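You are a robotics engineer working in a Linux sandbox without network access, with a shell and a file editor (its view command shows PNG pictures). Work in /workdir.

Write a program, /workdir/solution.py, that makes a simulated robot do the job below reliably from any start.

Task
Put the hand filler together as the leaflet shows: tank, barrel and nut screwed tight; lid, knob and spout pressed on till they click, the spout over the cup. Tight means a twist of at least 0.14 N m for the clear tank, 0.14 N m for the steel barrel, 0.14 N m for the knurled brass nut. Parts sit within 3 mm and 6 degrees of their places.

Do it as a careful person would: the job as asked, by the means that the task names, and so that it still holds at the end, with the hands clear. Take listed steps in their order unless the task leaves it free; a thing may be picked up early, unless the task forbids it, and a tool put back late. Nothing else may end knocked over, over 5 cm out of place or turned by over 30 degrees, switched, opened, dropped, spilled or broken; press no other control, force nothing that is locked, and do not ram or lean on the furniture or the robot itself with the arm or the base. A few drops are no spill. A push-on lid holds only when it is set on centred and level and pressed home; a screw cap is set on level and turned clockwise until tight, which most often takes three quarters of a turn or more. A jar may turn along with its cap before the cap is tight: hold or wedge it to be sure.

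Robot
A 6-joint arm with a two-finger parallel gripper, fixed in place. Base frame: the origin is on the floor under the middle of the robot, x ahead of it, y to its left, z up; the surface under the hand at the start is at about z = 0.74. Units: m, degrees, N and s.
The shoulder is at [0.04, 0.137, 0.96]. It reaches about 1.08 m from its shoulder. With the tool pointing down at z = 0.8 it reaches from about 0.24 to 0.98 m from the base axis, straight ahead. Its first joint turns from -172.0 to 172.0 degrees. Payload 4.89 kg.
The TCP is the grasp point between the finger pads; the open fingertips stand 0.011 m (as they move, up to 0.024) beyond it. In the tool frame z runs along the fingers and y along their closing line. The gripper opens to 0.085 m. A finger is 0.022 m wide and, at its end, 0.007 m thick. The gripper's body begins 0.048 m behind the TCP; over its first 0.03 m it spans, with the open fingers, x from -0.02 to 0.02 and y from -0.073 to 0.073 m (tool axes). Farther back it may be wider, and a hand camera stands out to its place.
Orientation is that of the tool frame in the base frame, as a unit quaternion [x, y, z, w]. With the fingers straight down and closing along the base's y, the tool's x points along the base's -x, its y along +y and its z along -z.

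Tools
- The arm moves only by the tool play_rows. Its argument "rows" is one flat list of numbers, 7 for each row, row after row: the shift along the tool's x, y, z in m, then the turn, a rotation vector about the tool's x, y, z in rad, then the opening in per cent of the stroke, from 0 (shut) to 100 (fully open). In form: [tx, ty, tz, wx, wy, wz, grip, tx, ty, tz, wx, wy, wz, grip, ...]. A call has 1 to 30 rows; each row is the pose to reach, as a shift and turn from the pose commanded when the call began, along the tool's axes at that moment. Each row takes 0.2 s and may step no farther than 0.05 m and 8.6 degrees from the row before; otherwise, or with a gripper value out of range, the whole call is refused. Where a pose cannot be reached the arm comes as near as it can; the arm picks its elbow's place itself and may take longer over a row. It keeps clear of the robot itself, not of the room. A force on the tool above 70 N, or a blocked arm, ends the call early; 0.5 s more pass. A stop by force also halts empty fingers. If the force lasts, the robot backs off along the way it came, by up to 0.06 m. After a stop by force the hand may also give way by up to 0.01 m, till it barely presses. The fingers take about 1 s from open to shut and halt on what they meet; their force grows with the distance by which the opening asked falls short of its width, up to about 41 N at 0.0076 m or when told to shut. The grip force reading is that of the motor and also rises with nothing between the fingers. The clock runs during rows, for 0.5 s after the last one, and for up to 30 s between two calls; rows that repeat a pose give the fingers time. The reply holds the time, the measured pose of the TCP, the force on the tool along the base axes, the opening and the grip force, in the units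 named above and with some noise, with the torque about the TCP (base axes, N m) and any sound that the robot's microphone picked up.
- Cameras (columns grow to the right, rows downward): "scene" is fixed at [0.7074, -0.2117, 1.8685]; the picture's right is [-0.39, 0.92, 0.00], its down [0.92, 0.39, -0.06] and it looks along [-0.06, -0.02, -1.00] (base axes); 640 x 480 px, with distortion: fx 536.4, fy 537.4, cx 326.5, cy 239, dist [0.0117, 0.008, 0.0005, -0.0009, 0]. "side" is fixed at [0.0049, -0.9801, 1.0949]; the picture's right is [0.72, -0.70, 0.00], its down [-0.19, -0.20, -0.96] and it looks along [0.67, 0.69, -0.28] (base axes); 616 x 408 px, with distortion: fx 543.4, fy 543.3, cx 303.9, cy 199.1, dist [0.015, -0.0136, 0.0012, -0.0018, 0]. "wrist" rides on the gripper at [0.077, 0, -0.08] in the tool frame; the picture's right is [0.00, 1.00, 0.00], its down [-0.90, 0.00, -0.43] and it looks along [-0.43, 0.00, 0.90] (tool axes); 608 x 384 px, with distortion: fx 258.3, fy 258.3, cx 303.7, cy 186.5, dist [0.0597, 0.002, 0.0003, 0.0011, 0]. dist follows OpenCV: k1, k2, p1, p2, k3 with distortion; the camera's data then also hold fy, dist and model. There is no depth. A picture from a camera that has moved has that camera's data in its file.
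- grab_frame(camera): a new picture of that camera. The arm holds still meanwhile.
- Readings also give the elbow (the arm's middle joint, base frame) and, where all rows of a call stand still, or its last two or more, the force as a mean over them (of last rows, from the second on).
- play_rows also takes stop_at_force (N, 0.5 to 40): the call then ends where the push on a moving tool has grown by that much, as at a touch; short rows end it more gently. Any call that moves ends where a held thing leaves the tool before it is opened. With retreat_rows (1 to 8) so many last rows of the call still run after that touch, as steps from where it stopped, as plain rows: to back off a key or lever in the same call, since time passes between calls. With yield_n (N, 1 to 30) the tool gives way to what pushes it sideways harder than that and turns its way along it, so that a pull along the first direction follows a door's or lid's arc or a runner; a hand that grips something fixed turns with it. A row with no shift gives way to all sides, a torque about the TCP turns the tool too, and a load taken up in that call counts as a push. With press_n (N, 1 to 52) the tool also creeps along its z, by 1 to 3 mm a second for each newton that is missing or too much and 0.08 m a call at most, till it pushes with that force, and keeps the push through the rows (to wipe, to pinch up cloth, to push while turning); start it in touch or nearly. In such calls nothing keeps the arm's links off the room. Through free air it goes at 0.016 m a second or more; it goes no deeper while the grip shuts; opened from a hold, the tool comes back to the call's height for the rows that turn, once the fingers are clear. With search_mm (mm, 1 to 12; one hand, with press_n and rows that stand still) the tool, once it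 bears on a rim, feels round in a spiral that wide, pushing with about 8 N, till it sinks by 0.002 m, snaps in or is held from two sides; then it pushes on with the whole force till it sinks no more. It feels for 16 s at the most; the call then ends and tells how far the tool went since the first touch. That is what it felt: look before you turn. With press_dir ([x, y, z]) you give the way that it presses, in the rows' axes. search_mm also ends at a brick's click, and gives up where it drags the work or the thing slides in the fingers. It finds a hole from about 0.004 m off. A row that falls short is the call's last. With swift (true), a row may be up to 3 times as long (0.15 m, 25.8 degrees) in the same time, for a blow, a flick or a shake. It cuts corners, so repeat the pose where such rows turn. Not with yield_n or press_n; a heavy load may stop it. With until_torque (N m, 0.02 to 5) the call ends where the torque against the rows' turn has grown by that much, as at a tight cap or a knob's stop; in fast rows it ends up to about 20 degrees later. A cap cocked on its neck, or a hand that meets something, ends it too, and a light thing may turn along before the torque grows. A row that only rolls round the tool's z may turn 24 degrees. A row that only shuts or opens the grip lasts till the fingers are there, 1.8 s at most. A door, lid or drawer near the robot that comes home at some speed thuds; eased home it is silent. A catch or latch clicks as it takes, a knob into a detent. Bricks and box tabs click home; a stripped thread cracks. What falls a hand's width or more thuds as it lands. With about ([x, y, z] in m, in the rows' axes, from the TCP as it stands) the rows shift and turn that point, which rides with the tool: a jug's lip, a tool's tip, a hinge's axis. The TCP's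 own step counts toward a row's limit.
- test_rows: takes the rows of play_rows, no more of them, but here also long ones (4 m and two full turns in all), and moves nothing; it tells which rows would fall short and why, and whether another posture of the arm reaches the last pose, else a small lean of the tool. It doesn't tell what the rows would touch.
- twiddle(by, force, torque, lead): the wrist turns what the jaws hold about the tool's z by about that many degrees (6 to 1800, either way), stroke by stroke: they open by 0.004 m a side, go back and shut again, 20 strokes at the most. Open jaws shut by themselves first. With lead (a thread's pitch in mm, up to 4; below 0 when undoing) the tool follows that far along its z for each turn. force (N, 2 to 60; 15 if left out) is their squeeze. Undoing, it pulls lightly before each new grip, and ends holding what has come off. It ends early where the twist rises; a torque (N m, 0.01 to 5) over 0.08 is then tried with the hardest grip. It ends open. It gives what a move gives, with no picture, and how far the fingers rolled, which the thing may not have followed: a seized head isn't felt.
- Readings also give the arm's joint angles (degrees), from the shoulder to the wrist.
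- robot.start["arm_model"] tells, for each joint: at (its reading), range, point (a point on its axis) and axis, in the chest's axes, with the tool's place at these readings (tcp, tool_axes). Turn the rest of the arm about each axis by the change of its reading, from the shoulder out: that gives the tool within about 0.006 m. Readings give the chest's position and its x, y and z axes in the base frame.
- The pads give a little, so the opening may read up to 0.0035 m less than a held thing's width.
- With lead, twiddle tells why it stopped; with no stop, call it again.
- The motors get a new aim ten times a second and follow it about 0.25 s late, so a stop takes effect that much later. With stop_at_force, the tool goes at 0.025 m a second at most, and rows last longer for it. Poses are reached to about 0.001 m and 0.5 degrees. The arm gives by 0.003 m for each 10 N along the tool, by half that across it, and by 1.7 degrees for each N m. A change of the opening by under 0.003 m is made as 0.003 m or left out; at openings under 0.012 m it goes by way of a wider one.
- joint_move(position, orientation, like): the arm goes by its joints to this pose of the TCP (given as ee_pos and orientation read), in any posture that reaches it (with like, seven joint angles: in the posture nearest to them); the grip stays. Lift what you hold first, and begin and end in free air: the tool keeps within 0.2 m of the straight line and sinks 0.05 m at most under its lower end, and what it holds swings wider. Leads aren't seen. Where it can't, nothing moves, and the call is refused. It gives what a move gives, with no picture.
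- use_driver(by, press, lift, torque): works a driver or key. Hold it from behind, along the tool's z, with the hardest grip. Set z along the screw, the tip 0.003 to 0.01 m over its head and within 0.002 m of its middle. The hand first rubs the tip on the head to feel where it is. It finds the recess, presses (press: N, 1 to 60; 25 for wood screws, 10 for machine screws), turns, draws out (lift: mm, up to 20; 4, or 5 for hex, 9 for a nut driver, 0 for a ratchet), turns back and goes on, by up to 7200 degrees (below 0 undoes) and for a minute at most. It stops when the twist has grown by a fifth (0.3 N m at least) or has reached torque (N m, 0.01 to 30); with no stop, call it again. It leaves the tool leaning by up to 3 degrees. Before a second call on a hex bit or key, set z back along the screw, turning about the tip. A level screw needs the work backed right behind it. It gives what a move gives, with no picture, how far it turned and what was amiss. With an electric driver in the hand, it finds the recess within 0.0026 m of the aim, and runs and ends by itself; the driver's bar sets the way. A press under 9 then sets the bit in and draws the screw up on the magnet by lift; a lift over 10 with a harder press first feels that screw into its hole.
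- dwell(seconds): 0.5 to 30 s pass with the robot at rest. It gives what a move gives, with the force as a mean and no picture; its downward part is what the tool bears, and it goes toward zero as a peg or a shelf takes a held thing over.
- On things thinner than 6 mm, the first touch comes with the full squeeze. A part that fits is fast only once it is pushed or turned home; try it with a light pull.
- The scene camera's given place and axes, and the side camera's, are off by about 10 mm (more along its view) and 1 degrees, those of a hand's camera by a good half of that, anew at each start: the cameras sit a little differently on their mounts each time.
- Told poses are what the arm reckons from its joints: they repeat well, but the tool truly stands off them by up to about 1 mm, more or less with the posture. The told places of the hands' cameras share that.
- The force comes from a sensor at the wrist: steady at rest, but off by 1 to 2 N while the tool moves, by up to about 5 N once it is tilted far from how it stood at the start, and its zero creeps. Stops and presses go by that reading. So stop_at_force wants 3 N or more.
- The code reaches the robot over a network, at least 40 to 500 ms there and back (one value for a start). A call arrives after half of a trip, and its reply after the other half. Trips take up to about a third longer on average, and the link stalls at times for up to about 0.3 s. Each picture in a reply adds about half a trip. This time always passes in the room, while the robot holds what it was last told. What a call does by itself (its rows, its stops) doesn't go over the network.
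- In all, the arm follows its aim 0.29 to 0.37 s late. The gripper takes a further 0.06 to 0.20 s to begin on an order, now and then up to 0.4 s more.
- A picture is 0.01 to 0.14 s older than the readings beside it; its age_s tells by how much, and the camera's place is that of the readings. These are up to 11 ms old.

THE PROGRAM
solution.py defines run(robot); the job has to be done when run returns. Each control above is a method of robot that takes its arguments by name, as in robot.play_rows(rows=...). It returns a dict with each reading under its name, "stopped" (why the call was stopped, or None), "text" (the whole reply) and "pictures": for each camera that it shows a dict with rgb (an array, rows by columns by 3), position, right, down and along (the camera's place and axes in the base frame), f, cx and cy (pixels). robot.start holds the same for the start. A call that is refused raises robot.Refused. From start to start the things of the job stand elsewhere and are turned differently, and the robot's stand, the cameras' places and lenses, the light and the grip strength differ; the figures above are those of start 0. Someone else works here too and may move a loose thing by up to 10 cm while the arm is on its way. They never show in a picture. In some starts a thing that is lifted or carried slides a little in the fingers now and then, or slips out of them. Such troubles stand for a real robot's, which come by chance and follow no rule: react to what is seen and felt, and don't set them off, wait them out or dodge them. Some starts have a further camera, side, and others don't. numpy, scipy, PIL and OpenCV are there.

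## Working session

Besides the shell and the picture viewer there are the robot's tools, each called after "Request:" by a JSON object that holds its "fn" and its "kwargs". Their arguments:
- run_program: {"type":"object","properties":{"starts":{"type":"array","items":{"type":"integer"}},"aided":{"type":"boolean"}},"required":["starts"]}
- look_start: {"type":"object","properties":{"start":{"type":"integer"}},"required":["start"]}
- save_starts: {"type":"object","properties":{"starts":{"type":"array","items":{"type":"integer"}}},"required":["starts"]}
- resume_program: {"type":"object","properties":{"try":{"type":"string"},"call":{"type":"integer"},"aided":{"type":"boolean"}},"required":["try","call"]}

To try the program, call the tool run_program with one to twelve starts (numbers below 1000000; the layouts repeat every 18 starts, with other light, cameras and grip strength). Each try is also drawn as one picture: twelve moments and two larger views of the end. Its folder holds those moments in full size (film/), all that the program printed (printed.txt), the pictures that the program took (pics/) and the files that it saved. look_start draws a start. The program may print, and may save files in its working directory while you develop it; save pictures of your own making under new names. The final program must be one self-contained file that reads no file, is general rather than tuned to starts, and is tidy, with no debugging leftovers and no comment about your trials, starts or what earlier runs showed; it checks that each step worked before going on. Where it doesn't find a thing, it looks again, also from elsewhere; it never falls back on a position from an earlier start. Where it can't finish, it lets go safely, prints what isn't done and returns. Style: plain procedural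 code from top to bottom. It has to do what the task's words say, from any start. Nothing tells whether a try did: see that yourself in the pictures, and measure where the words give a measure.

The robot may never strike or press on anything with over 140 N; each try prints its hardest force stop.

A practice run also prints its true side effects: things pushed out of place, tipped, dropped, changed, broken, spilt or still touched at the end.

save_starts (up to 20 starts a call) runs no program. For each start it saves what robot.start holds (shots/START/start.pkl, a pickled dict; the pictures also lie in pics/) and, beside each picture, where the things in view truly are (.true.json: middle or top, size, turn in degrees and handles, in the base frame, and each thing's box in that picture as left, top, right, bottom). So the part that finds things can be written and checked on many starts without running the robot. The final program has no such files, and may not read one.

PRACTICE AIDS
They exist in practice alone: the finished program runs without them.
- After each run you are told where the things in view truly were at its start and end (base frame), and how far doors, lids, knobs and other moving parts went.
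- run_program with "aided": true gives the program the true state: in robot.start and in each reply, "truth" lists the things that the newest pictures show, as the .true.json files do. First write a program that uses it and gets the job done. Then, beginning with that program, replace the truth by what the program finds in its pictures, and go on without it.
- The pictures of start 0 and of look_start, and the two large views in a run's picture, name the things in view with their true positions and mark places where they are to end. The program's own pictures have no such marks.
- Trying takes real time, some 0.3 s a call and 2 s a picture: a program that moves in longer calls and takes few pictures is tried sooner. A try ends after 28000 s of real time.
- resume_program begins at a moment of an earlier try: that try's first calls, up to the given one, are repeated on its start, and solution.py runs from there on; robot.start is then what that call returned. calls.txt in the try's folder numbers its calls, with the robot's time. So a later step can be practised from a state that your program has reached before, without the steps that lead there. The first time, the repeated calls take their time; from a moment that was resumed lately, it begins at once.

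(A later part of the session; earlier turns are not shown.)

```bash
cd /workdir; cat src/c_vision.py
```

```text
# ---------------------------------------------------------------- pictures

TABLE_TINT = np.float32([0.93, 1.09, 0.94])

world = dict(
    mount=np.eye(4),  # how the wrist camera sits off its told place
    fixtures={},      # poses of the foot, the boards and the leaflet
    parts={},         # poses of the parts that lie about or are fitted
    fitted=[],        # the parts that are in their seats
    shunned=[],       # tool poses that came to nothing
    doubted=[],       # names and places of parts that seemed to be there but could not be taken
    table=None,       # the colour of the table top
    edge=None,        # the table's outline
)


def project(view, X):
    """Pixels and depths of points in the base frame."""
    X = put(view['C'], X)
    return X[..., :2] / np.maximum(X[..., 2:], 1e-3) * view['f'] + view['c'], X[..., 2]


def sample(image, uv, how=cv2.INTER_LINEAR):
    flat = uv.reshape(-1, 2).astype(np.float32)
    padded = np.vstack([flat, np.zeros((1024 - len(flat) % 1024, 2), np.float32)]).reshape(-1, 1024, 2)
    out = cv2.remap(image, padded, None, how).reshape(-1, *image.shape[2:])
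    return out[:len(flat)].reshape(*uv.shape[:-1], *image.shape[2:])


def make_view(picture, tool, gap):
    f, c, size = picture['f'], np.array([picture['cx'], picture['cy']]), picture['rgb'].shape[1::-1]
    lens, plain = (np.array([[f, 0, c[0]], [0, fy, c[1]], [0, 0, 1]]) for fy in (picture.get('fy', f), f))
    x, y = cv2.initUndistortRectifyMap(lens, np.array(picture.get('dist', [0] * 5), float), None, plain, size, cv2.CV_32FC1)
    rgb = cv2.remap(picture['rgb'].astype(np.float32), x, y, cv2.INTER_CUBIC, borderMode=cv2.BORDER_REPLICATE)
    valid = (x > 3) & (y > 3) & (x < size[0] - 4) & (y < size[1] - 4)
    valid[[0, -1]] = valid[:, [0, -1]] = False
    axes = Rotation.from_matrix(np.c_[picture['right'], picture['down'], picture['along']]).as_matrix()
    view = dict(f=f, c=c, image=cv2.GaussianBlur(rgb.clip(1, 255), (0, 0), 0.6), valid=valid, tool=tool, gap=gap,
                told=pose(picture['position'], axes))
    return place_view(view)


def place_view(view):
    """Applies the camera's calibration, and notes for each pixel how far the view is free of the hand."""
    view['C'] = world['mount'] @ inv(view['told'])
    view['eye'] = inv(view['C'])[:3, 3]
    view['near'] = view['valid'].astype(np.float32) * 9
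    balls = hand_balls(view['gap'])
    uv, depth = project(view, put(view['tool'], balls[:, :3]))
    for k in np.argsort(-depth):
        if depth[k] > 0.025:
            size = int(view['f'] * (1.15 * balls[k, 3] + 0.8 * MM) / depth[k]) + 1
            cv2.circle(view['near'], tuple(int(u) for u in uv[k]), size, float(depth[k] - balls[k, 3]), -1)
    view['near'] *= view['valid']
    view['maps'] = {}
    return view


def in_sight(view, X):
    uv, depth = project(view, X)
    return (depth > 0.03) & (depth < sample(view['near'], uv, cv2.INTER_NEAREST))


def edge_maps(view, spread):
    """Edge strength for twelve directions, widened by spread pixels."""
    if spread not in view['maps']:
        image = cv2.GaussianBlur(view['image'], (0, 0), 0.7)
        level = image.mean(2, keepdims=True) + 40
        gx, gy = (cv2.Sobel(image, cv2.CV_32F, k, 1 - k, ksize=3, scale=0.125) / level for k in (1, 0))
        xx, xy, yy = (gx * gx).sum(2), (gx * gy).sum(2), (gy * gy).sum(2)
        a = np.arange(12, dtype=np.float32)[:, None, None] * np.float32(np.pi / 12)
        g = np.sqrt(np.maximum(np.cos(a) ** 2 * xx + np.sin(2 * a) * xy + np.sin(a) ** 2 * yy, 0))
        g = np.maximum(g - 1.5 * np.roll(g, 6, axis=0) - 0.005, 0)
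        g = (255 * g / (g + 0.04) * (view['near'] > 1)).astype(np.uint8)
        disc = cv2.getStructuringElement(cv2.MORPH_ELLIPSE, (2 * spread + 1,) * 2)
        view['maps'][spread] = np.array([cv2.GaussianBlur(cv2.dilate(m, disc), (0, 0), 0.3 + spread / 2) for m in g])
    return view['maps'][spread]


def scan(views, body, T, offsets, spread=0, count=80):
    """How well the outline of a body at T, shifted by each of the offsets, lies on edges of the pictures."""
    total, weight = np.zeros((2, len(offsets)))
    for view in views:
        X, D = outline(body, put(inv(T), view['eye']))
        uv, depth = project(view, put(T, X))
        way = project(view, put(T, X + 1e-4 * D))[0] - uv
        length = np.linalg.norm(way, axis=1) * np.abs(depth)
        k = np.searchsorted(np.cumsum(length), (np.arange(count) + 0.5) / count * length.sum())
        heading = np.round(np.arctan2(way[k, 0], -way[k, 1]) / np.pi * 12).astype(int) % 12
        P = (put(view['C'] @ T, X[k]).astype(np.float32) + (offsets @ view['C'][:3, :3].T).astype(np.float32)[:, None]).T
        x, y = (np.clip(P[i] / np.maximum(P[2], 1e-3) * np.float32(view['f']) + np.float32(view['c'][i] + 0.5),
                        0, view['near'].shape[1 - i] - 1).astype(int) for i in (0, 1))
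        total += edge_maps(view, spread)[heading[:, None], y, x].mean(0) / 255
        weight += (view['near'][y, x] > 1).mean(0)
    return total / (weight + 0.25)


def match(view, body, T, reach, others):
    """For the visible outline points of a body: the nearest edge across each, and a weight."""
    X, D = outline(body, put(inv(T), view['eye']))
    uv, depth = project(view, put(T, X))
    way = project(view, put(T, X + 1e-4 * D))[0] - uv
    length = np.minimum(np.linalg.norm(way, axis=1) * depth / (1e-4 * view['f']), 1)
    keep = in_sight(view, put(T, X)) & (length > 0.15)
    for solid in others:
        keep &= ~hidden(solid, put(T, X), view['eye'])
    X, uv, way, length = X[keep], uv[keep], unit(way[keep]), length[keep]
    across = way[:, ::-1] * [1, -1]
    s = np.arange(-reach - 1, reach + 1.01, 0.5)
    line = sum(sample(view['image'], (uv + k * way)[:, None] + across[:, None] * s[:, None]) for k in (-1, 0, 1)) / 3
    g = np.linalg.norm(line[:, 2:] - line[:, :-2], axis=2) / (line[:, 1:-1].mean(2) + 40)
    a, b, c, s = g[:, :-2], g[:, 1:-1], g[:, 2:], s[2:-2]
    merit = ((b >= a) & (b > c)) * b / (b + 0.15) * np.exp(-(s / reach) ** 2)
    best = np.arange(len(X)), merit.argmax(1)
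    a, b, c, found = a[best], b[best], c[best], merit[best] > 0
    offset = s[best[1]] + found * 0.25 * (a - c) / np.minimum(a - 2 * b + c, -1e-9)
    return X, uv + across * offset[:, None], across, found * b * b / (b * b + body[0]['contrast'] ** 2) * length, length


def fit(views, body, T, loose, reaches=(4, 3, 2, 1.5, 1.5), pivot=np.zeros(3), others=(), mount=None):
    """Moves the pose T till the body's outline lies on the pictures' edges; returns it and the share that does.

    loose: how far it may be off along and about the base's axes. With mount, the camera's seat is fitted too."""
    centre = pose(put(T, pivot))
    loose = np.r_[loose, [] if mount is None else mount] + 1e-7
    start = world['mount']

    def state(x):
        seat = nudge(x[6:]) @ start if len(x) > 6 else start
        cameras = [seat @ inv(view['told']) for view in views]
        return centre @ nudge(x) @ inv(centre) @ T, [dict(v, C=C, eye=inv(C)[:3, 3]) for v, C in zip(views, cameras)], seat

    def misses(x):
        at, seen, _ = state(x)
        return np.concatenate([((project(v, put(at, m[0]))[0] - m[1]) * m[2]).sum(1) for v, m in zip(seen, matches)])

    x = np.zeros(len(loose))
    for reach in reaches:
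        at, seen, _ = state(x)
        matches = [match(view, body, at, reach, others) for view in seen]
        strength, length = (np.concatenate([m[k] for m in matches]) for k in (3, 4))
        r = misses(x)
        J = np.stack([(misses(x + d) - r) / 1e-5 for d in np.eye(len(x)) * 1e-5], 1)
        step = 0 * x
        for width in (0.5, 0.4, 0.3, 0.2):
            w = strength / (1 + ((r + J @ step) / (width * reach)) ** 2) ** 2 / 4
            step = -np.linalg.solve(J.T @ (J * w[:, None]) + np.diag(loose ** -2), J.T @ (w * r) + x / loose ** 2)
        x = x + step
    at, _, world['mount'] = state(x)
    return at, (strength / (1 + (misses(x) / 0.6) ** 2)).sum() / (length.sum() + 8)


def colours(view):
    """Each pixel's brightness against the table's, and its red-blue and green tints."""
    if 'colours' not in view:
        a = view['image'] / world['table'] * TABLE_TINT
        level = a.mean(2)
        view['colours'] = np.dstack([level, (a[..., 0] - a[..., 2]) / level, a[..., 1] / level - 1]).astype(np.float32)
        bare = (likeness(view['colours'], *BARE) > 0.5) & (view['near'] > 1)
        if bare.mean() > 0.03:
            view['colours'][..., 0] /= np.median(level[bare])
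    return view['colours']


BARE = np.array([(TABLE_TINT[0] - TABLE_TINT[2]), TABLE_TINT[1]]) / TABLE_TINT.mean() - [0, 1], (0.4, 1.8)


def likeness(colour, tint, shade):
    tint, size = np.array(tint), np.linalg.norm(tint)
    share = np.clip(colour[..., 1:] @ tint / size ** 2, 0.7, 1.4) if size > 0.2 else np.ones(1)
    grain = np.maximum(0.025 / (colour[..., 0] + 0.01), 0.05 + 0.1 * size)
    off = np.linalg.norm((colour[..., 1:] - share[..., None] * tint) * [1, 1.5], axis=-1) / grain
    dark = np.maximum(np.maximum(shade[0] - colour[..., 0], colour[..., 0] - shade[1]), 0) / 0.08
    return np.exp(-0.5 * (off ** 2 + dark ** 2))


def known_edges(view):
    """The pixels on which the edges of the foot and the boards lie."""
    key = b''.join(T.tobytes() for T in world['fixtures'].values())
    if key not in view['maps']:
        mask = view['maps'][key] = np.zeros(view['near'].shape, np.uint8)
        for name, T in world['fixtures'].items():
            X, D = outline(FIXTURES[name], put(inv(T), view['eye']))
            ends, depth = project(view, put(T, X[:, None] + D[:, None] * [[-0.004], [0.004]]))
            cv2.polylines(mask, list((4 * ends[depth.min(1) > 0.03]).astype(np.int32)), False, 1, 3, shift=2)
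    return view['maps'][key]


def strange_edges(view, name):
    """For each pixel, how many edges lie around it that nothing but the named part can account for."""
    known = known_edges(view).copy()
    for other, T in world['parts'].items():
        uv, depth = project(view, put(T, PARTS[other]['skin']))
        if other != name and depth.min() > 0.03:
            cv2.fillConvexPoly(known, cv2.convexHull(uv.astype(np.int32)), 1)
    strange = edge_maps(view, 0).max(0) * (1 - cv2.dilate(known, np.ones((5, 5), np.uint8)))
    return np.minimum(cv2.GaussianBlur(strange / np.float32(80), (0, 0), 4), 1)


def vote(views, X, tint, shade, strange=None):
    """How like the given colour the points X look, over the pictures that show them.

    With the name of a part for strange, only points count that lie among edges which may be its own."""
    total, count = np.zeros((2, *X.shape[:-1]))
    for view in views:
        seen = in_sight(view, X)
        if 'leaflet' in world['fixtures']:
            seen[seen] = ~hidden(standing([SHADE], world['fixtures']['leaflet'])[0], X[seen], view['eye'])
        uv = project(view, X[seen])[0]
        total[seen] += likeness(sample(colours(view), uv), tint, shade) * (sample(strange_edges(view, strange), uv) if strange else 1)
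        count += seen
    return total / (count + 0.1)
```

```bash
cd /workdir; cat src/d_finding.py
```

```text
# ---------------------------------------------------------------- finding things

FLAT = np.array([1, 1, 0, 0, 0, 0]), np.array([0, 0, 0, 0, 0, 1])
CELL = 0.004


def solids(without=()):
    """All known solids in the base frame."""
    things = [(FIXTURES[name], T) for name, T in world['fixtures'].items() if name not in without]
    things += [(PARTS[name]['body'], T) for name, T in world['parts'].items() if name not in without]
    return [solid for body, T in things for solid in standing(body, T)]


def solids_near(p, reach, without=()):
    return [solid for solid in solids(without) if distance(solid, p[None])[0] < reach]


def seat_of(name):
    return world['fixtures']['foot'] @ pose(PARTS[name]['seat'])


def turned_over(name, T):
    return T @ pose(UP * PARTS[name]['height']) @ spin(180, 1)


def at_seat(name, above=0.012, T=None, any_way=False):
    """Whether a part sits in its seat, or no more than so far above it. The piston has play in the barrel."""
    P, play = PARTS[name], 2 if name == 'piston' else 1
    T = inv(seat_of(name)) @ (world['parts'][name] if T is None else T)
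    if P['either_end'] and T[2, 2] < 0:
        T = turned_over(name, T)
    off = (put(T, P['middle']) - P['middle']) / play
    lean = max(angle(T[:3, 2], UP) / play, 0 if P['round'] or any_way else angle(T[:3, 0], np.eye(3)[0]))
    return np.hypot(*off[:2]) < 0.003 and -0.003 < off[2] < above and lean < 6


def showing(views, p, most=3):
    """The pictures that show a place from nearest by."""
    around = p + lattice((0.012, 0.012, 0), 0.012)
    views = [view for view in views if in_sight(view, around).mean() > 0.6]
    return sorted(views, key=lambda view: np.linalg.norm(view['eye'] - p))[:most]


def find_fixture(views, name, centre, span, yaws):
    """The pose and the score of a foot, board or leaflet within span of the centre."""
    body, offsets = FIXTURES[name], lattice((span, span, 0), 0.01)
    scores = np.array([scan(views, body, pose(centre) @ spin(yaw), offsets, 4, 100) for yaw in yaws])
    found = []
    for k in np.argsort(-scores.max(1))[:6]:
        T = pose(centre + offsets[scores[k].argmax()]) @ spin(yaws[k])
        found.append(fit(views, body, T, 0.01 * FLAT[0] + 0.05 * FLAT[1], (9, 7, 5, 3, 2, 2)))
    return max(found, key=lambda f: f[1])


def foot_in(view):
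    """The pose and the score of the foot as one picture alone shows it, near where it is expected."""
    offsets, fits = lattice((0.024, 0.024, 0), 0.003), []
    for yaw in (-1.5, 0, 1.5):
        T = world['fixtures']['foot'] @ spin(yaw)
        T = shifted(T, offsets[scan([view], FIXTURES['foot'], T, offsets, 2).argmax()])
        fits.append(fit([view], FIXTURES['foot'], T, np.repeat([0.005, 0.02], 3), (6, 5, 4, 3, 2, 1.5, 1.5)))
    return max(fits, key=lambda f: f[1])


def calibrate(views):
    """Finds the wrist camera's true seat, and the foot with it, from pictures all round the foot.

    Returns whether the pictures agree with each other."""
    loose, play = 0.01 * FLAT[0] + 0.05 * FLAT[1], np.repeat([0.005, 0.01], 3)
    corners = skin(FIXTURES['foot'][:2])

    def state(x):
        return world['fixtures']['foot'] @ nudge(x[:6] * loose), nudge(x[6:] * play)

    def misses(x):
        T, mount = state(x)
        shown = [project(dict(view, C=mount @ inv(view['told'])), put(T, corners))[0] for view in views]
        return np.r_[x, (np.array(shown) - seen).ravel()]

    for _ in range(2):
        alone = [foot_in(place_view(view)) for view in views]
        seen = np.array([project(view, put(T, corners))[0] for view, (T, score) in zip(views, alone)])
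        T, world['mount'] = state(least_squares(misses, np.zeros(12), loss='soft_l1').x)
        world['fixtures']['foot'], together = fit(views, FIXTURES['foot'], T, loose, (4, 3, 2, 2, 1.5), mount=play)
    return together > max(0.3, 0.85 * np.mean([score for T, score in alone]))


def ground(centre, span):
    """A square grid of places on the table, the boards and the foot."""
    n = 2 * round(span / CELL) + 1
    X = lattice((span, span, 0), CELL) + [centre[0], centre[1], TABLE]
    for name, T in world['fixtures'].items():
        for top in standing(FIXTURES[name][:{'foot': 2, 'leaflet': 0}.get(name, 1)], T):
            X[np.all(np.abs(put(inv(top['T']), X)[:, :2]) < top['half'][:2], axis=1), 2] = top['T'][2, 3] + top['half'][2]
    return X.reshape(n, n, 3)


def grounded(name, T):
    """The pose raised or lowered till the middle of the part's lowest side is level with the top under it."""
    P = PARTS[name]
    heights = put(T, P['skin'] if abs(T[2, 2]) < 0.999 else np.outer([0, P['height']], UP))[:, 2]
    return shifted(T, UP * (ground(put(T, P['middle']), 0)[0, 0, 2] - heights.min()))


def learn_table(views):
    """The colour of the table, and its outline as far as the pictures show it."""
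    around = lattice((0.5, 0.5, 0), 0.01) + world['fixtures']['foot'][:3, 3]
    around = around[bearing(around)[1] < bearing(world['fixtures']['foot'][:3, 3])[1]]
    seen = np.vstack([sample(view['image'], project(view, around[in_sight(view, around)])[0]) for view in views])
    green = seen[:, 1] / seen.mean(1)
    world['table'] = np.median(seen[np.abs(green - np.percentile(green, 75)) < 0.015], axis=0)
    X = ground(world['fixtures']['foot'][:3, 3], 0.9)[::3, ::3]
    bare = ndimage.binary_opening(vote(views, X, *BARE) > 0.55, iterations=2)
    patches = ndimage.label(ndimage.binary_dilation(bare, iterations=3))[0] * bare
    top = X[patches == np.bincount(patches[bare]).argmax()]
    world['edge'] = cv2.convexHull(top[:, :2].astype(np.float32))[:, 0]


def on_table(X, walls=False):
    """How far inside the table's outline the places lie; with walls, only its ends and its far side count."""
    inward = unit(np.roll(world['edge'], -1, axis=0) - world['edge'])[:, ::-1] * [-1, 1]
    offset = (world['edge'] * inward).sum(1)
    counts = (inward @ BASE[:2] - offset > 0.2) | (not walls)
    return (X[..., :2] @ inward[counts].T - offset[counts]).min(-1, initial=9)


def touching_down(name, turn):
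    """The pose of a part that is turned so, with its middle over the origin and its lowest point level with it."""
    P = PARTS[name]
    return shifted(turn, -UP * put(turn, P['skin'] - P['middle'])[:, 2].min()) @ pose(-P['middle'])


def resting(name):
    """The poses in which a part comes to rest on a flat top."""
    P = PARTS[name]
    if P['round']:
        leans = np.arange(0, 91 if P['either_end'] else 181)
        height = np.array([-put(spin(lean, 1), P['skin'] - P['middle'])[:, 2].min() for lean in leans])
        turns = [spin(lean, 1) for lean in leans[height <= ndimage.minimum_filter1d(height, 9, mode='mirror')]]
    else:
        turns = [np.eye(4), spin(180, 1), spin(90, 1) @ spin(11), spin(90, 1) @ spin(169)]
    return [touching_down(name, turn) for turn in turns]


def tint_score(views, name, T):
    P = PARTS[name]
    inner = np.array([(r * 0.7 * np.cos(a), r * 0.7 * np.sin(a), z0 + (z1 - z0) * k) for r, z0, z1 in P['holds']
                      for k in (0.3, 0.7) for a in np.arange(5) * 1.257])
    score = np.sort(vote(views, put(T, inner), P['tint'], P['shade']))[len(inner) // 3:].mean()
    if P['top'] and T[2, 2] > 0.9:
        score = max(score, vote(views, put(T, lattice((0.003, 0.003, 0), 0.003) + UP * P['height']), *P['top']).mean())
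    return score


def as_solid(views, name):
    """The pictures as they suit a part: for the spring, its colour alone, with the gaps between its coils filled."""
    if name != 'spring':
        return views
    for view in views:
        if 'coil' not in view:
            like = likeness(colours(view), PARTS[name]['tint'], (0.12, 2)).astype(np.float32)
            like = cv2.GaussianBlur(np.minimum(3 * like, 1), (0, 0), 0.6)
            like = cv2.morphologyEx(like, cv2.MORPH_CLOSE, cv2.getStructuringElement(cv2.MORPH_ELLIPSE, (13, 13)))
            view['coil'] = dict(image=np.dstack([60 + 80 * like] * 3), maps={})
    return [dict(view, **view['coil']) for view in views]


def refine(views, name, T, off=0.003, level=True):
    """A part's fitted pose, and how well the edges bear it out in every picture and every direction.

    A part that stands on end stays level, unless told otherwise."""
    P, seen = PARTS[name], as_solid(views, name)
    lean = 0 if level and abs(T[2, 2]) > 0.9999 else 0.12
    loose = [off, off, off, lean, lean, 0 if P['round'] and not lean else 0.15]
    others = solids_near(put(T, P['middle']), 0.09, (name, 'tank'))
    T = fit(seen, P['body'], T, loose, pivot=P['middle'], others=others)[0]
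    shares = []
    for view, solid_view in zip(views, seen):
        X, uv, across, strength, length = match(solid_view, P['body'], T, 1.5, others)
        miss = ((project(view, put(T, X))[0] - uv) * across).sum(1)
        heading = np.round(np.arctan2(across[:, 1], across[:, 0]) / np.pi * 6).astype(int) % 6
        new = 1 - P['grey'] * sample(known_edges(view), uv, cv2.INTER_NEAREST)
        hits, tries = (np.bincount(heading, new * w, 6) for w in (strength / (1 + (miss / 0.6) ** 2), length))
        shares.append((hits + 0.3) / (tries + 3))
    return T, np.exp(np.log(shares).mean())


def poses_at(views, name, p, span, turns, spread=1):
    """Fits of a part within span of the place p, from the turns that look most promising."""
    P = PARTS[name]
    offsets, seen = lattice(span, 0.003), as_solid(views, name)
    tried = []
    for turn in turns:
        yaws = [0] if P['round'] and abs(turn[2, 2]) > 0.9999 else range(0, 360, 10 if P['height'] > 0.04 else 15)
        scores = np.array([scan(seen, P['body'], pose(p) @ spin(yaw) @ turn, offsets, spread) for yaw in yaws])
        best = scores.max(1)
        peaks = np.flatnonzero(best >= ndimage.maximum_filter1d(best, 3, mode='wrap'))
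        tried += [(best[k], pose(p + offsets[scores[k].argmax()]) @ spin(yaws[k]) @ turn)
                  for k in peaks[np.argsort(-best[peaks])][:2]]
    tried.sort(key=lambda t: -t[0])
    return [refine(views, name, T) for score, T in tried[:6] if score > 0.7 * tried[0][0]]


def could_rest(name, T):
    """How believable a pose is: a part neither floats nor sinks into other things, and mostly lies flat."""
    X = put(T, PARTS[name]['skin'])
    upright, above = abs(T[2, 2]) > 0.9, X[:, 2].min() - TABLE
    afloat = min([above] + [distance(solid, X).min() for solid in solids_near(X.mean(0), 0.07, (name,))])
    holding = ['parts board', 'fittings board'] if upright else []
    if upright and np.linalg.norm((T - seat_of(name))[:2, 3]) < 0.008 and X[:, 2].min() > seat_of(name)[2, 3] - 0.004:
        holding += ['foot', *world['fitted']]
    others = solids_near(X.mean(0), 0.07, (name, *holding)) + standing([SHADE], world['fixtures']['leaflet'])
    sunk = -min([above] + [distance(dict(solid, bore=0), X).min() for solid in others])
    flat = min(abs(angle(T[:3, 2], UP) - angle(turn[:3, 2], UP)) for turn in resting(name)) < 2
    on_foot = 'foot' not in holding and ground(X.mean(0), 0)[0, 0, 2] > TABLE + 0.009
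    doubts = sum(other == name and np.linalg.norm(p - put(T, PARTS[name]['middle'])) < 0.015 for other, p in world['doubted'])
    return (1 if flat else 0.9) * (0.7 if on_foot else 1) * 0.8 ** doubts / (1 + (max(afloat, sunk, 0) / 0.007) ** 2)


def ranked(views, name, fits):
    """The fits, best first, weighed by the part's colour and by whether it could rest so."""
    return sorted([(T, score * tint_score(views, name, T) ** 0.5 * could_rest(name, T)) for T, score in fits], key=lambda f: -f[1])


def candidates(views, name, centre, span, expected=()):
    """Scored poses of a part: where it is expected, and at the places within span of the centre that have its colour."""
    P = PARTS[name]
    X = ground(centre, span)
    lifted = X + UP * np.clip(P['height'] / 2, 0.008, 0.02)
    strange = name if name == 'piston' else None  # it has the colour of the boards
    like = vote(views, lifted, P['tint'], P['shade'], strange)
    if P['top']:
        like = np.maximum(like, 2 * vote(views, X + UP * P['height'], *P['top'], strange) ** 2)
    like *= on_table(X) > 0.012
    for solid in solids((name,)):
        some = like > 0.05
        like[some] *= distance(dict(solid, bore=0), lifted[some]) > 0.002
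    like = ndimage.gaussian_filter(like, P['holds'][:, 0].max() / CELL / 2)
    peaks = np.argwhere((like >= ndimage.maximum_filter(like, 11)) & (like > max(0.06, 0.3 * like.max())))
    found = []
    for i, j in sorted(peaks, key=lambda ij: -like[tuple(ij)])[:8]:
        near = showing(views, lifted[i, j])
        reach = 0.008 + 0.3 * max(P['height'], P['radius'])
        found += ranked(near, name, poses_at(near, name, X[i, j], (reach, reach, 0), resting(name)))[:1]
    for T in expected:
        near = showing(views, put(T, P['middle']))
        found += [(T, 1.5 * score) for T, score in ranked(near, name, [refine(near, name, T, 0.002)])] if near else [(T, 0.2)]
    return sorted(found, key=lambda f: -f[1])


def explained(views, name, T):
    """How much of the pictures' edges a pose accounts for, less a share of those that it misses."""
    matches = [match(view, PARTS[name]['body'], T, 1.5, ()) for view in as_solid(views, name)]
    return sum(strength.sum() - 0.2 * length.sum() for *_, strength, length in matches)


def study(views, name, guess):
    """The pose and the score of a part that close pictures show near the guess, however it lies."""
    P = PARTS[name]
    middle = put(guess, P['middle'])
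    fits = [refine(views, name, guess), refine(views, name, guess, level=False)]
    turns = [pose(R=turn[:3, :3]) @ pose(-P['middle']) for turn in resting(name)]
    if P['round']:
        turns += [spin(lean, 1) @ pose(-P['middle']) for lean in range(15, 90 if P['either_end'] else 180, 15)]
    else:
        turns += [spin(90, 1) @ spin(roll) @ pose(-P['middle']) for roll in range(-180, 1, 20)]
    fits += poses_at(views, name, middle, (0.009, 0.009, 0.006), turns, 2)
    T, score = ranked(views, name, fits)[0]
    rivals = [guess, turned_over(name, T)] + [T @ spin(yaw) for yaw in (-12, -8, -4, 4, 8, 12) if not P['round']]
    fits = [(T, score)] + ranked(views, name, [refine(views, name, rival) for rival in rivals])
    return max((f for f in fits if f[1] >= 0.7 * score), key=lambda f: explained(views, name, f[0]))
```

```bash
cd /workdir; cat src/e_planning.py src/f_motion.py
```

```text
# ---------------------------------------------------------------- planning

OPEN = 0.085
ARM_RADII = np.array([0.075, 0.065, 0.065, 0.06, 0.055, 0.055])
STAND = standing([tube((0, 0, 0), np.eye(4), 820, 270)], pose(BASE * [1, 1, 0]))
APPROACH, LIFT = 0.04, 0.045
SLANTS = (0, 12, 24, 35, 45, 55, 70, 90, 110, 125, 135, 145, 160)


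def room(X, radii, obstacles):
    """For each row of balls, how far it is from the table and the obstacles, up to 4 cm."""
    shape, X = X.shape[:-1], X.reshape(-1, 3)
    radii = np.broadcast_to(radii, shape).ravel()
    free = np.minimum(X[:, 2] - TABLE - radii, 0.04)
    low, high = X.T - radii - 0.04, X.T + radii + 0.04
    for solid in obstacles:
        outer = put(solid['T'], solid['skin'])
        near = np.flatnonzero(low[2] < outer[:, 2].max())
        for k in (0, 1):
            near = near[(low[k, near] < outer[:, k].max()) & (high[k, near] > outer[:, k].min())]
        if len(near):
            free[near] = np.minimum(free[near], distance(solid, X[near]) - radii[near])
    return free.reshape(shape).min(-1)


def clearance(T, gap, obstacles, load=np.zeros((0, 3))):
    """How far the hand, the points that it carries and the arm keep off everything; -1 out of reach."""
    q, reached = inverse(T)
    balls = np.vstack([hand_balls(gap), np.c_[load, np.zeros(len(load))]])
    X, arm = put(T, balls[:, :3]), arm_points(q)
    arm = np.concatenate([arm, arm[:, :1] + np.array([[0.4], [0.7]]) * (arm[:, 1:2] - arm[:, :1])], 1)
    free = np.minimum(room(X, balls[:, 3], obstacles), room(arm, ARM_RADII, obstacles + STAND) - 0.005)
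    if world['edge'] is not None:
        big = balls[:, 3] > 0.02
        walls = np.c_[on_table(X[:, big], True) - balls[big, 3], on_table(arm[:, 1:4], True) - ARM_RADII[1:4]]
        free = np.minimum(free, walls.min(1) + 0.01)
    return np.where(reached, free, -1)


def effort(a, b):
    """How far the joints turn between tool poses, in degrees, with the last one counting less."""
    return (np.degrees(np.abs(inverse(a)[0] - inverse(b)[0])) * [1, 1, 1, 1, 1, 0.4]).max(1)


def joint_line(a, b, step):
    """Tool poses from a to b along a line of the joints, no more than step and 6 degrees apart."""
    qa, qb = inverse(np.array([a, b]))[0]
    fine = forward(np.linspace(qa, qb, 41))
    turn = Rotation.from_matrix(fine[1:, :3, :3] @ fine[:-1, :3, :3].transpose(0, 2, 1)).magnitude().max()
    n = int(40 * max(np.linalg.norm(np.diff(fine[:, :3, 3], axis=0), axis=1).max() / step, np.degrees(turn) / 6)) + 1
    path = forward(np.linspace(qa, qb, n + 1))[1:]
    path[-1] = b
    return path


def route(start, goal, gap, obstacles, load, step):
    """The lowest path that keeps well off everything, or None. It rests a moment at each corner."""
    ends = np.array([start, goal])
    at_ends = clearance(ends, gap, obstacles, load)
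    options = []
    for rise in (None, 0.0, 0.03, 0.06, 0.1, 0.15, 0.22):
        for inward in (0, 0.07, 0.16):
            vias = ends.copy()
            if rise is not None:
                vias[:, 2, 3] = ends[:, 2, 3].max() + rise
            vias[:, :2, 3] -= inward * unit(ends[:, :2, 3] - BASE[:2])
            if not inverse(vias)[1].all() and (rise is not None or inward):
                continue
            corners = [start] + [T for T, end in zip(vias, ends) if np.abs(T - end).max() > 0.002] + [goal]
            legs = [joint_line(a, b, step) for a, b in zip(corners, corners[1:])]
            path = np.vstack([np.vstack([leg, leg[-1:]]) for leg in legs])[:-1]
            between = np.vstack([joint_line(a, b, 0.008) for a, b in zip(corners, corners[1:])])
            away = np.linalg.norm(between[:, None, :2, 3] - ends[:, :2, 3], axis=2)
            wanted = np.minimum((at_ends + 0.3 * away).min(1), 0.025) - 0.002
            free = clearance(between, gap, obstacles, load)
            lack = (wanted - free).max()
            if lack <= 0:
                return path
            if (free > np.minimum(wanted, 0.004)).all():
                options.append((lack, path))
    return min(options, key=lambda option: option[0])[1] if options else None


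def viewpoint(start, X, without, other=None, slant=30):
    """A tool pose from which the camera has a clear, close view of the points X, unlike that from the other eye."""
    p = X.mean(0)
    ways = [(yaw, pitch, roll, far) for yaw in range(-150, 151, 30) for pitch in (-35, -20, -5, 10, 25)
            for roll in (-20, 0, 20) for far in (0.17, 0.21, 0.27)]
    T = np.array([aimed(p, bearing(p)[0] + yaw, pitch, roll, far) for yaw, pitch, roll, far in ways])
    eyes = put(T, CAMERA[None, :3, 3])[:, 0]
    cost = (0.008 * effort(T, start) + np.abs(ways) @ [0, 0.005, 0.01, 10] + 0.03 * np.abs(angle(eyes - p, UP) - slant)
            + (0 if other is None else 0.08 * np.maximum(45 - angle(eyes - p, other - p), 0)))
    cost[clearance(T, OPEN, solids()) < 0.022] = np.inf
    others = solids_near(p, 0.15, without)
    best = np.inf, None
    for k in np.argsort(cost)[:120]:
        if cost[k] < best[0]:
            covered = np.any([hidden(solid, X, eyes[k]) for solid in others] + [X[:, 0] > 9], axis=0).mean()
            best = min(best, (cost[k] + 5 * covered + 3 * shunned(T[k]), T[k]), key=lambda b: b[0])
    return best[1]


def aimed(p, yaw, pitch, roll, far):
    """The tool pose at which the camera looks at p from so far off."""
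    T = facing(yaw, pitch, roll)
    return shifted(T, p - put(T @ CAMERA, UP * far))


def shunned(T):
    """How often tool poses much like these have failed before."""
    return sum((np.linalg.norm(T[..., :3, 3] - S[:3, 3], axis=-1) < 0.03) & (np.abs(T - S)[..., :3, :3].max((-1, -2)) < 0.3)
               for S in world['shunned'])


def grips(name):
    """Ways to hold a part across its y or by its ends: the tool's pose in its frame; width, slant, lever and merit of each."""
    P = PARTS[name]
    if 'grips' not in P:
        poses, figures = [], []
        for r, z0, z1 in P['holds']:
            line, tip = np.arange(z0, z1, 0.5 * MM)[:, None] * UP, tip_reach(2 * r)
            for slant in np.unique(np.r_[SLANTS, -np.array(SLANTS), 180]):
                spots = [(across, depth) for across in ((-6, 0, 6) if slant % 180 else (0,)) for depth in (2, 3.5, 5, 8, 12)]
                for z in np.linspace(z0 + 3 * MM, z1 - 3 * MM, min(int((z1 - z0) / 0.004) + 1, 6)):
                    for across, depth in spots:
                        G = pose(UP * z) @ spin(slant, 1) @ DOWN @ pose((across * MM, 0, depth * MM - tip))
                        X = put(inv(G), line)
                        touch = (np.abs(X[:, 0]) < 0.0105) & (X[:, 2] < tip - 0.5 * MM) & (X[:, 2] > tip - 0.025)
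                        if touch.sum() >= 10:
                            inside = put(inv(G), P['skin'])
                            deep = tip - inside[np.abs(inside[:, 0]) < 0.02, 2].min(initial=tip)
                            merit = 20 * (1 - np.exp(-touch.sum() / 20)) - 300 * abs(X[touch, 0].mean()) - 100 * (r + deep)
                            poses.append(G)
                            figures.append((2 * r, abs(slant), abs(line[touch, 2].mean() - P['height'] / 2), merit))
        for depth in (-2, 1, 4, 8) if P['height'] < OPEN - 0.006 else ():
            poses.append(pose(P['middle']) @ spin(90, 1) @ DOWN @ spin(90) @ pose(UP * (depth * MM - tip_reach(P['height']))))
            figures.append((P['height'], 90, 0, 0.5 * depth - 8))
        P['grips'] = np.array(poses), np.array(figures)
    return P['grips']


def worth(free, least=1.2 * MM):
    return np.where(free > least, -14 * np.exp(-np.abs(free) / 0.002), -np.inf)


def strain(tilt):
    return 0.07 * tilt + 0.002 * tilt ** 2


def best_placing(name, G, width, targets, obstacles, seated):
    """Of the target poses of a part held at G, the one that suits the arm best, and its merit."""
    P = PARTS[name]
    if P['round']:
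        targets = np.vstack([targets, targets @ spin(180)])
    T = targets @ G
    tilt = angle(T[:, :3, 2], -UP)
    q, reached = inverse(T)
    merit = -strain(tilt) - 0.02 * np.degrees(np.abs(q[:, 5]) + np.abs(q[:, 4] - np.pi / 2)) - 20 * shunned(T)
    keep = reached & (tilt < 62) & inverse(shifted(T, UP * (P['mouth'] - P['seat'][2] + 0.02 if seated else LIFT)))[1]
    if not keep.any():
        return None, -np.inf
    targets, T, merit = targets[keep], T[keep], merit[keep]
    free = clearance(T, width, obstacles)
    if seated and P['fit'] == 'screw':
        free[:] = np.minimum(free, clearance(T, min(width + 0.02, OPEN), obstacles)).min()
    elif free.max() > MM:
        for back in (0, APPROACH):
            free = np.minimum(free, clearance(T @ pose(-UP * back), width + 0.006, obstacles))
    merit = merit + worth(free)
    return targets[merit.argmax()], merit.max()


def best_opening(T, width, obstacles):
    """For each grasp, the opening with which the fingers get there most freely, and that freedom."""
    gaps = np.minimum(width + np.array([0.015, 0.01, 0.006]), OPEN)
    way = (T[:, None] @ np.array([pose(-UP * back) for back in (0, 0.008, 0.018, 0.029, APPROACH)])).reshape(-1, 4, 4)
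    free = np.array([clearance(way, gap, obstacles).reshape(len(T), -1).min(1) for gap in gaps])
    return gaps[free.argmax(0)], free.max(0)


def plan_move(name, targets, steepest=180, seated=False, least=1.2 * MM):
    """A grasp with which a part can be taken from where it lies to one of the target poses, or None."""
    P, A = PARTS[name], world['parts'][name]
    holds, figures = grips(name)
    able = (figures[:, 1] <= steepest) & (np.abs(figures[:, 1] - angle(targets[0, :3, 2], UP)) < 62)
    holds, (width, slant, lever, merit) = holds[able], figures[able].T
    level = np.degrees(np.arctan2(A[2, 1], A[2, 0]))
    ends = (A, turned_over(name, A))[:1 + P['either_end']]
    frames = np.array([end @ spin(roll + level * (1 - 2 * k)) for k, end in enumerate(ends) for roll in range(0, 360, 10)])
    T = (frames[:, None] @ holds).reshape(-1, 4, 4)
    frame, hold = np.divmod(np.arange(len(T)), len(holds))
    tilt, slope = angle(T[:, :3, 2], -UP), np.abs(T[:, 2, 1])
    merit = merit[hold] - 150 * lever[hold] * np.hypot(*A[:2, 2]) - strain(tilt) - 10 * slope
    kept = np.flatnonzero((tilt < 62) & (slope < 0.7))
    q, reached = inverse(T[kept])
    merit[kept] -= 0.015 * np.degrees(np.abs(q[:, 5])) + 20 * shunned(T[kept])
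    kept = kept[reached & inverse(shifted(T[kept], UP * LIFT))[1]]
    bound = merit - strain(np.abs(slant[hold] - angle(targets[0, :3, 2], UP)))
    kept = kept[np.argsort(-bound[kept])]
    others, own = solids((name,)), standing(P['body'], A)
    best, placings = dict(merit=-np.inf), {}
    for batch in np.array_split(kept, len(kept) // 200 + 1):
        for w in np.unique(width):
            some = batch[(width[hold[batch]] == w) & (bound[batch] > best['merit'] + 2)]
            if len(some):
                balls = hand_balls(w)
                some = some[room(put(T[some], balls[:, :3]), balls[:, 3], own) > -0.6 * MM]
            if len(some):
                shut = clearance(T[some], w, others)
                some, shut = some[shut > least], shut[shut > least]
            if not len(some):
                continue
            gaps, free = best_opening(T[some], w, others + own)
            gains = worth(np.minimum(free, shut), least)
            for k, gap, gain in sorted(zip(some, gaps, gains), key=lambda c: -bound[c[0]] - c[2]):
                if bound[k] + gain > best['merit'] + 2:
                    G, key = (holds[hold[k]], hold[k]) if P['round'] else (inv(A) @ T[k], k)
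                    if key not in placings:
                        placings[key] = best_placing(name, G, w, targets, others, seated)
                    if merit[k] + gain + placings[key][1] > best['merit']:
                        best = dict(merit=merit[k] + gain + placings[key][1], part=T[k] @ inv(G), hold=G, gap=gap,
                                    width=w, target=placings[key][0])
    return best if 'hold' in best else None


def plan_fitting(name):
    """A grasp that takes a standing part straight to its seat, or None."""
    P, lean = PARTS[name], angle(world['parts'][name][:3, 2], UP)
    if (min(lean, 180 - lean) if P['either_end'] else lean) > 8:
        return None
    release = seat_of(name) if P['fit'] != 'sink' else shifted(seat_of(name), UP * (P['mouth'] - P['seat'][2] - 0.014))
    targets = np.array([release @ spin(yaw) for yaw in (range(0, 180, 15) if P['round'] else (0,))])
    return plan_move(name, targets, 0 if P['fit'] == 'screw' else 12, True)


def free_spot(name):
    """A place on the bare table, within easy reach and well away from everything."""
    azimuth = bearing(world['fixtures']['foot'][:3, 3])[0]
    X = np.array([place_at(azimuth + a, r) for a in range(-52, 53, 4) for r in np.arange(0.4, 0.72, 0.02)])
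    free = np.minimum.reduce([distance(solid, X + UP * 0.01) for solid in solids((name,))] + [on_table(X) - 0.02])
    trip = np.linalg.norm(X - world['parts'][name][:3, 3], axis=1)
    return X[np.argmax(np.minimum(free, 0.13) - 0.06 * trip - 0.2 * np.abs(bearing(X)[1] - 0.55))]


def plan_standing(name):
    """A grasp that stands a part up on a free spot or, failing that, lets it settle there in a handier way."""
    P, spot = PARTS[name], pose(free_spot(name))
    plan = plan_move(name, np.array([spot @ spin(yaw) for yaw in range(0, 180 if P['round'] else 360, 15)]), 55)
    lying = [turn for turn in resting(name) if abs(turn[2, 2]) < 0.5][-1 if P['round'] else 0:]
    squat, inverted = P['radius'] > 0.9 * P['height'], world['parts'][name][2, 2] < -0.75
    falls_upright = [touching_down(name, spin(30, 1))] * int(squat)
    on_edge, falls_over = ([touching_down(name, spin(lean, 1))] * int(inverted) for lean in (90, 120))
    top_toward_robot = bearing(spot[:3, 3])[0] + 180 + np.arange(-75, 76, 25)
    for least in (1.2 * MM, -0.5 * MM):
        for turns in (falls_upright, lying, on_edge, falls_over):
            if turns and not plan:
                plan = plan_move(name, np.array([spot @ spin(yaw) @ T for T in turns for yaw in top_toward_robot]), least=least)
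    return plan


# ---------------------------------------------------------------- moving and looking

class Trouble(Exception):
    """A step did not work; it is worth another look and another try."""


class Stuck(Exception):
    """The job cannot be finished."""


hand = dict(
    robot=None,
    tool=None,    # the measured pose of the TCP
    gap=OPEN,     # the measured opening
    asked=OPEN,   # the opening asked for
    force=None,
    held=None,    # the name of the part in the fingers,
    hold=None,    # the tool's pose in that part's frame,
    width=None,   # and the opening that it kept when it was taken
)


def note(reply):
    hand['tool'] = pose(reply['ee_pos'], Rotation.from_quat(reply['orientation']).as_matrix())
    hand['gap'], hand['force'] = reply['finger_gap'], np.array(reply['force'])
    if hand['held']:
        name = hand['held']
        world['parts'][name] = hand['tool'] @ inv(hand['hold'])
        if hand['gap'] < hand['width'] - 0.005:
            hand['held'] = None
            world['parts'][name] = grounded(name, world['parts'][name])
            raise Trouble(f'the {name} left the fingers')
    return reply


def play(path, **options):
    steps = inv(hand['tool']) @ np.array(path)
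    rows = np.c_[steps[:, :3, 3], Rotation.from_matrix(steps[:, :3, :3]).as_rotvec(), np.full(len(steps), hand['asked'] / OPEN * 100)]
    return note(hand['robot'].play_rows(rows=rows.ravel().tolist(), **options))


def set_grip(gap):
    hand['asked'] = min(gap, OPEN)
    return play([hand['tool']] * 2)


def straight(goal, step=0.01, **options):
    """Moves along a straight line; returns whether the tool was stopped on the way."""
    while True:
        start = hand['tool']
        shift, turn = goal[:3, 3] - start[:3, 3], Rotation.from_matrix(start[:3, :3].T @ goal[:3, :3]).as_rotvec()
        n = int(max(np.linalg.norm(shift) / step, np.degrees(np.linalg.norm(turn)) / 5)) + 1
        path = [shifted(start, shift * k / n) @ nudge(np.r_[0, 0, 0, turn * k / n]) for k in range(1, min(n, 28) + 1)]
        if play(path + path[-1:], **options)['stopped']:
            return True
        if n <= 28 or np.linalg.norm(hand['tool'][:3, 3] - path[-1][:3, 3]) > 0.003:
            return False


def load():
    return put(inv(hand['hold']), PARTS[hand['held']]['skin']) if hand['held'] else np.zeros((0, 3))


def travel(goal, gap=None):
    """Takes the tool, and what it holds, along a free path to the goal."""
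    if gap is not None and clearance(hand['tool'][None], gap, solids())[0] < 0.01:
        goal_gap, gap = gap, None
    else:
        goal_gap = gap
    hand['asked'] = hand['asked'] if gap is None else gap
    width = hand['gap'] if gap is None else gap
    path = route(hand['tool'], goal, width, solids((hand['held'],)), load(), 0.022 if hand['held'] else 0.04)
    if path is None:
        world['shunned'].append(goal)
        raise Trouble('no free path')
    for rows in np.array_split(path, len(path) // 25 + 1):
        stopped = play([*rows, rows[-1]])['stopped']
        if stopped or np.abs(hand['tool'] - rows[-1])[:3].max(0) @ [0.1, 0, 0.1, 1] > 0.012:
            world['shunned'].append(goal)
            raise Trouble(f'the arm did not get there: {stopped}')
    if goal_gap is not None and gap is None:
        set_grip(goal_gap)


def look():
    picture = hand['robot'].grab_frame(camera='wrist')['pictures']['wrist']
    return make_view(picture, hand['tool'], hand['gap'])


def look_down(p, far):
    """A picture straight down on a place from so far above it."""
    T = np.array([aimed(p, bearing(p)[0] + yaw, 25.5, 0, far) for yaw in (-90, -60, -30, 0, 30, 60, 90, 135, -135)])
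    travel(T[np.argmax(np.minimum(clearance(T, OPEN, solids()), 0.025))], OPEN)
    return look()


def overview(azimuth, reach):
    return look_down(place_at(azimuth, reach), 0.38)


def close_looks(X, without, slant=30):
    """Two close pictures of the points X, from different sides."""
    views = []
    for _ in range(2):
        T = viewpoint(hand['tool'], X, without, views[0]['eye'] if views else None, slant)
        if T is None:
            break
        travel(T, OPEN)
        views.append(look())
    return views
```

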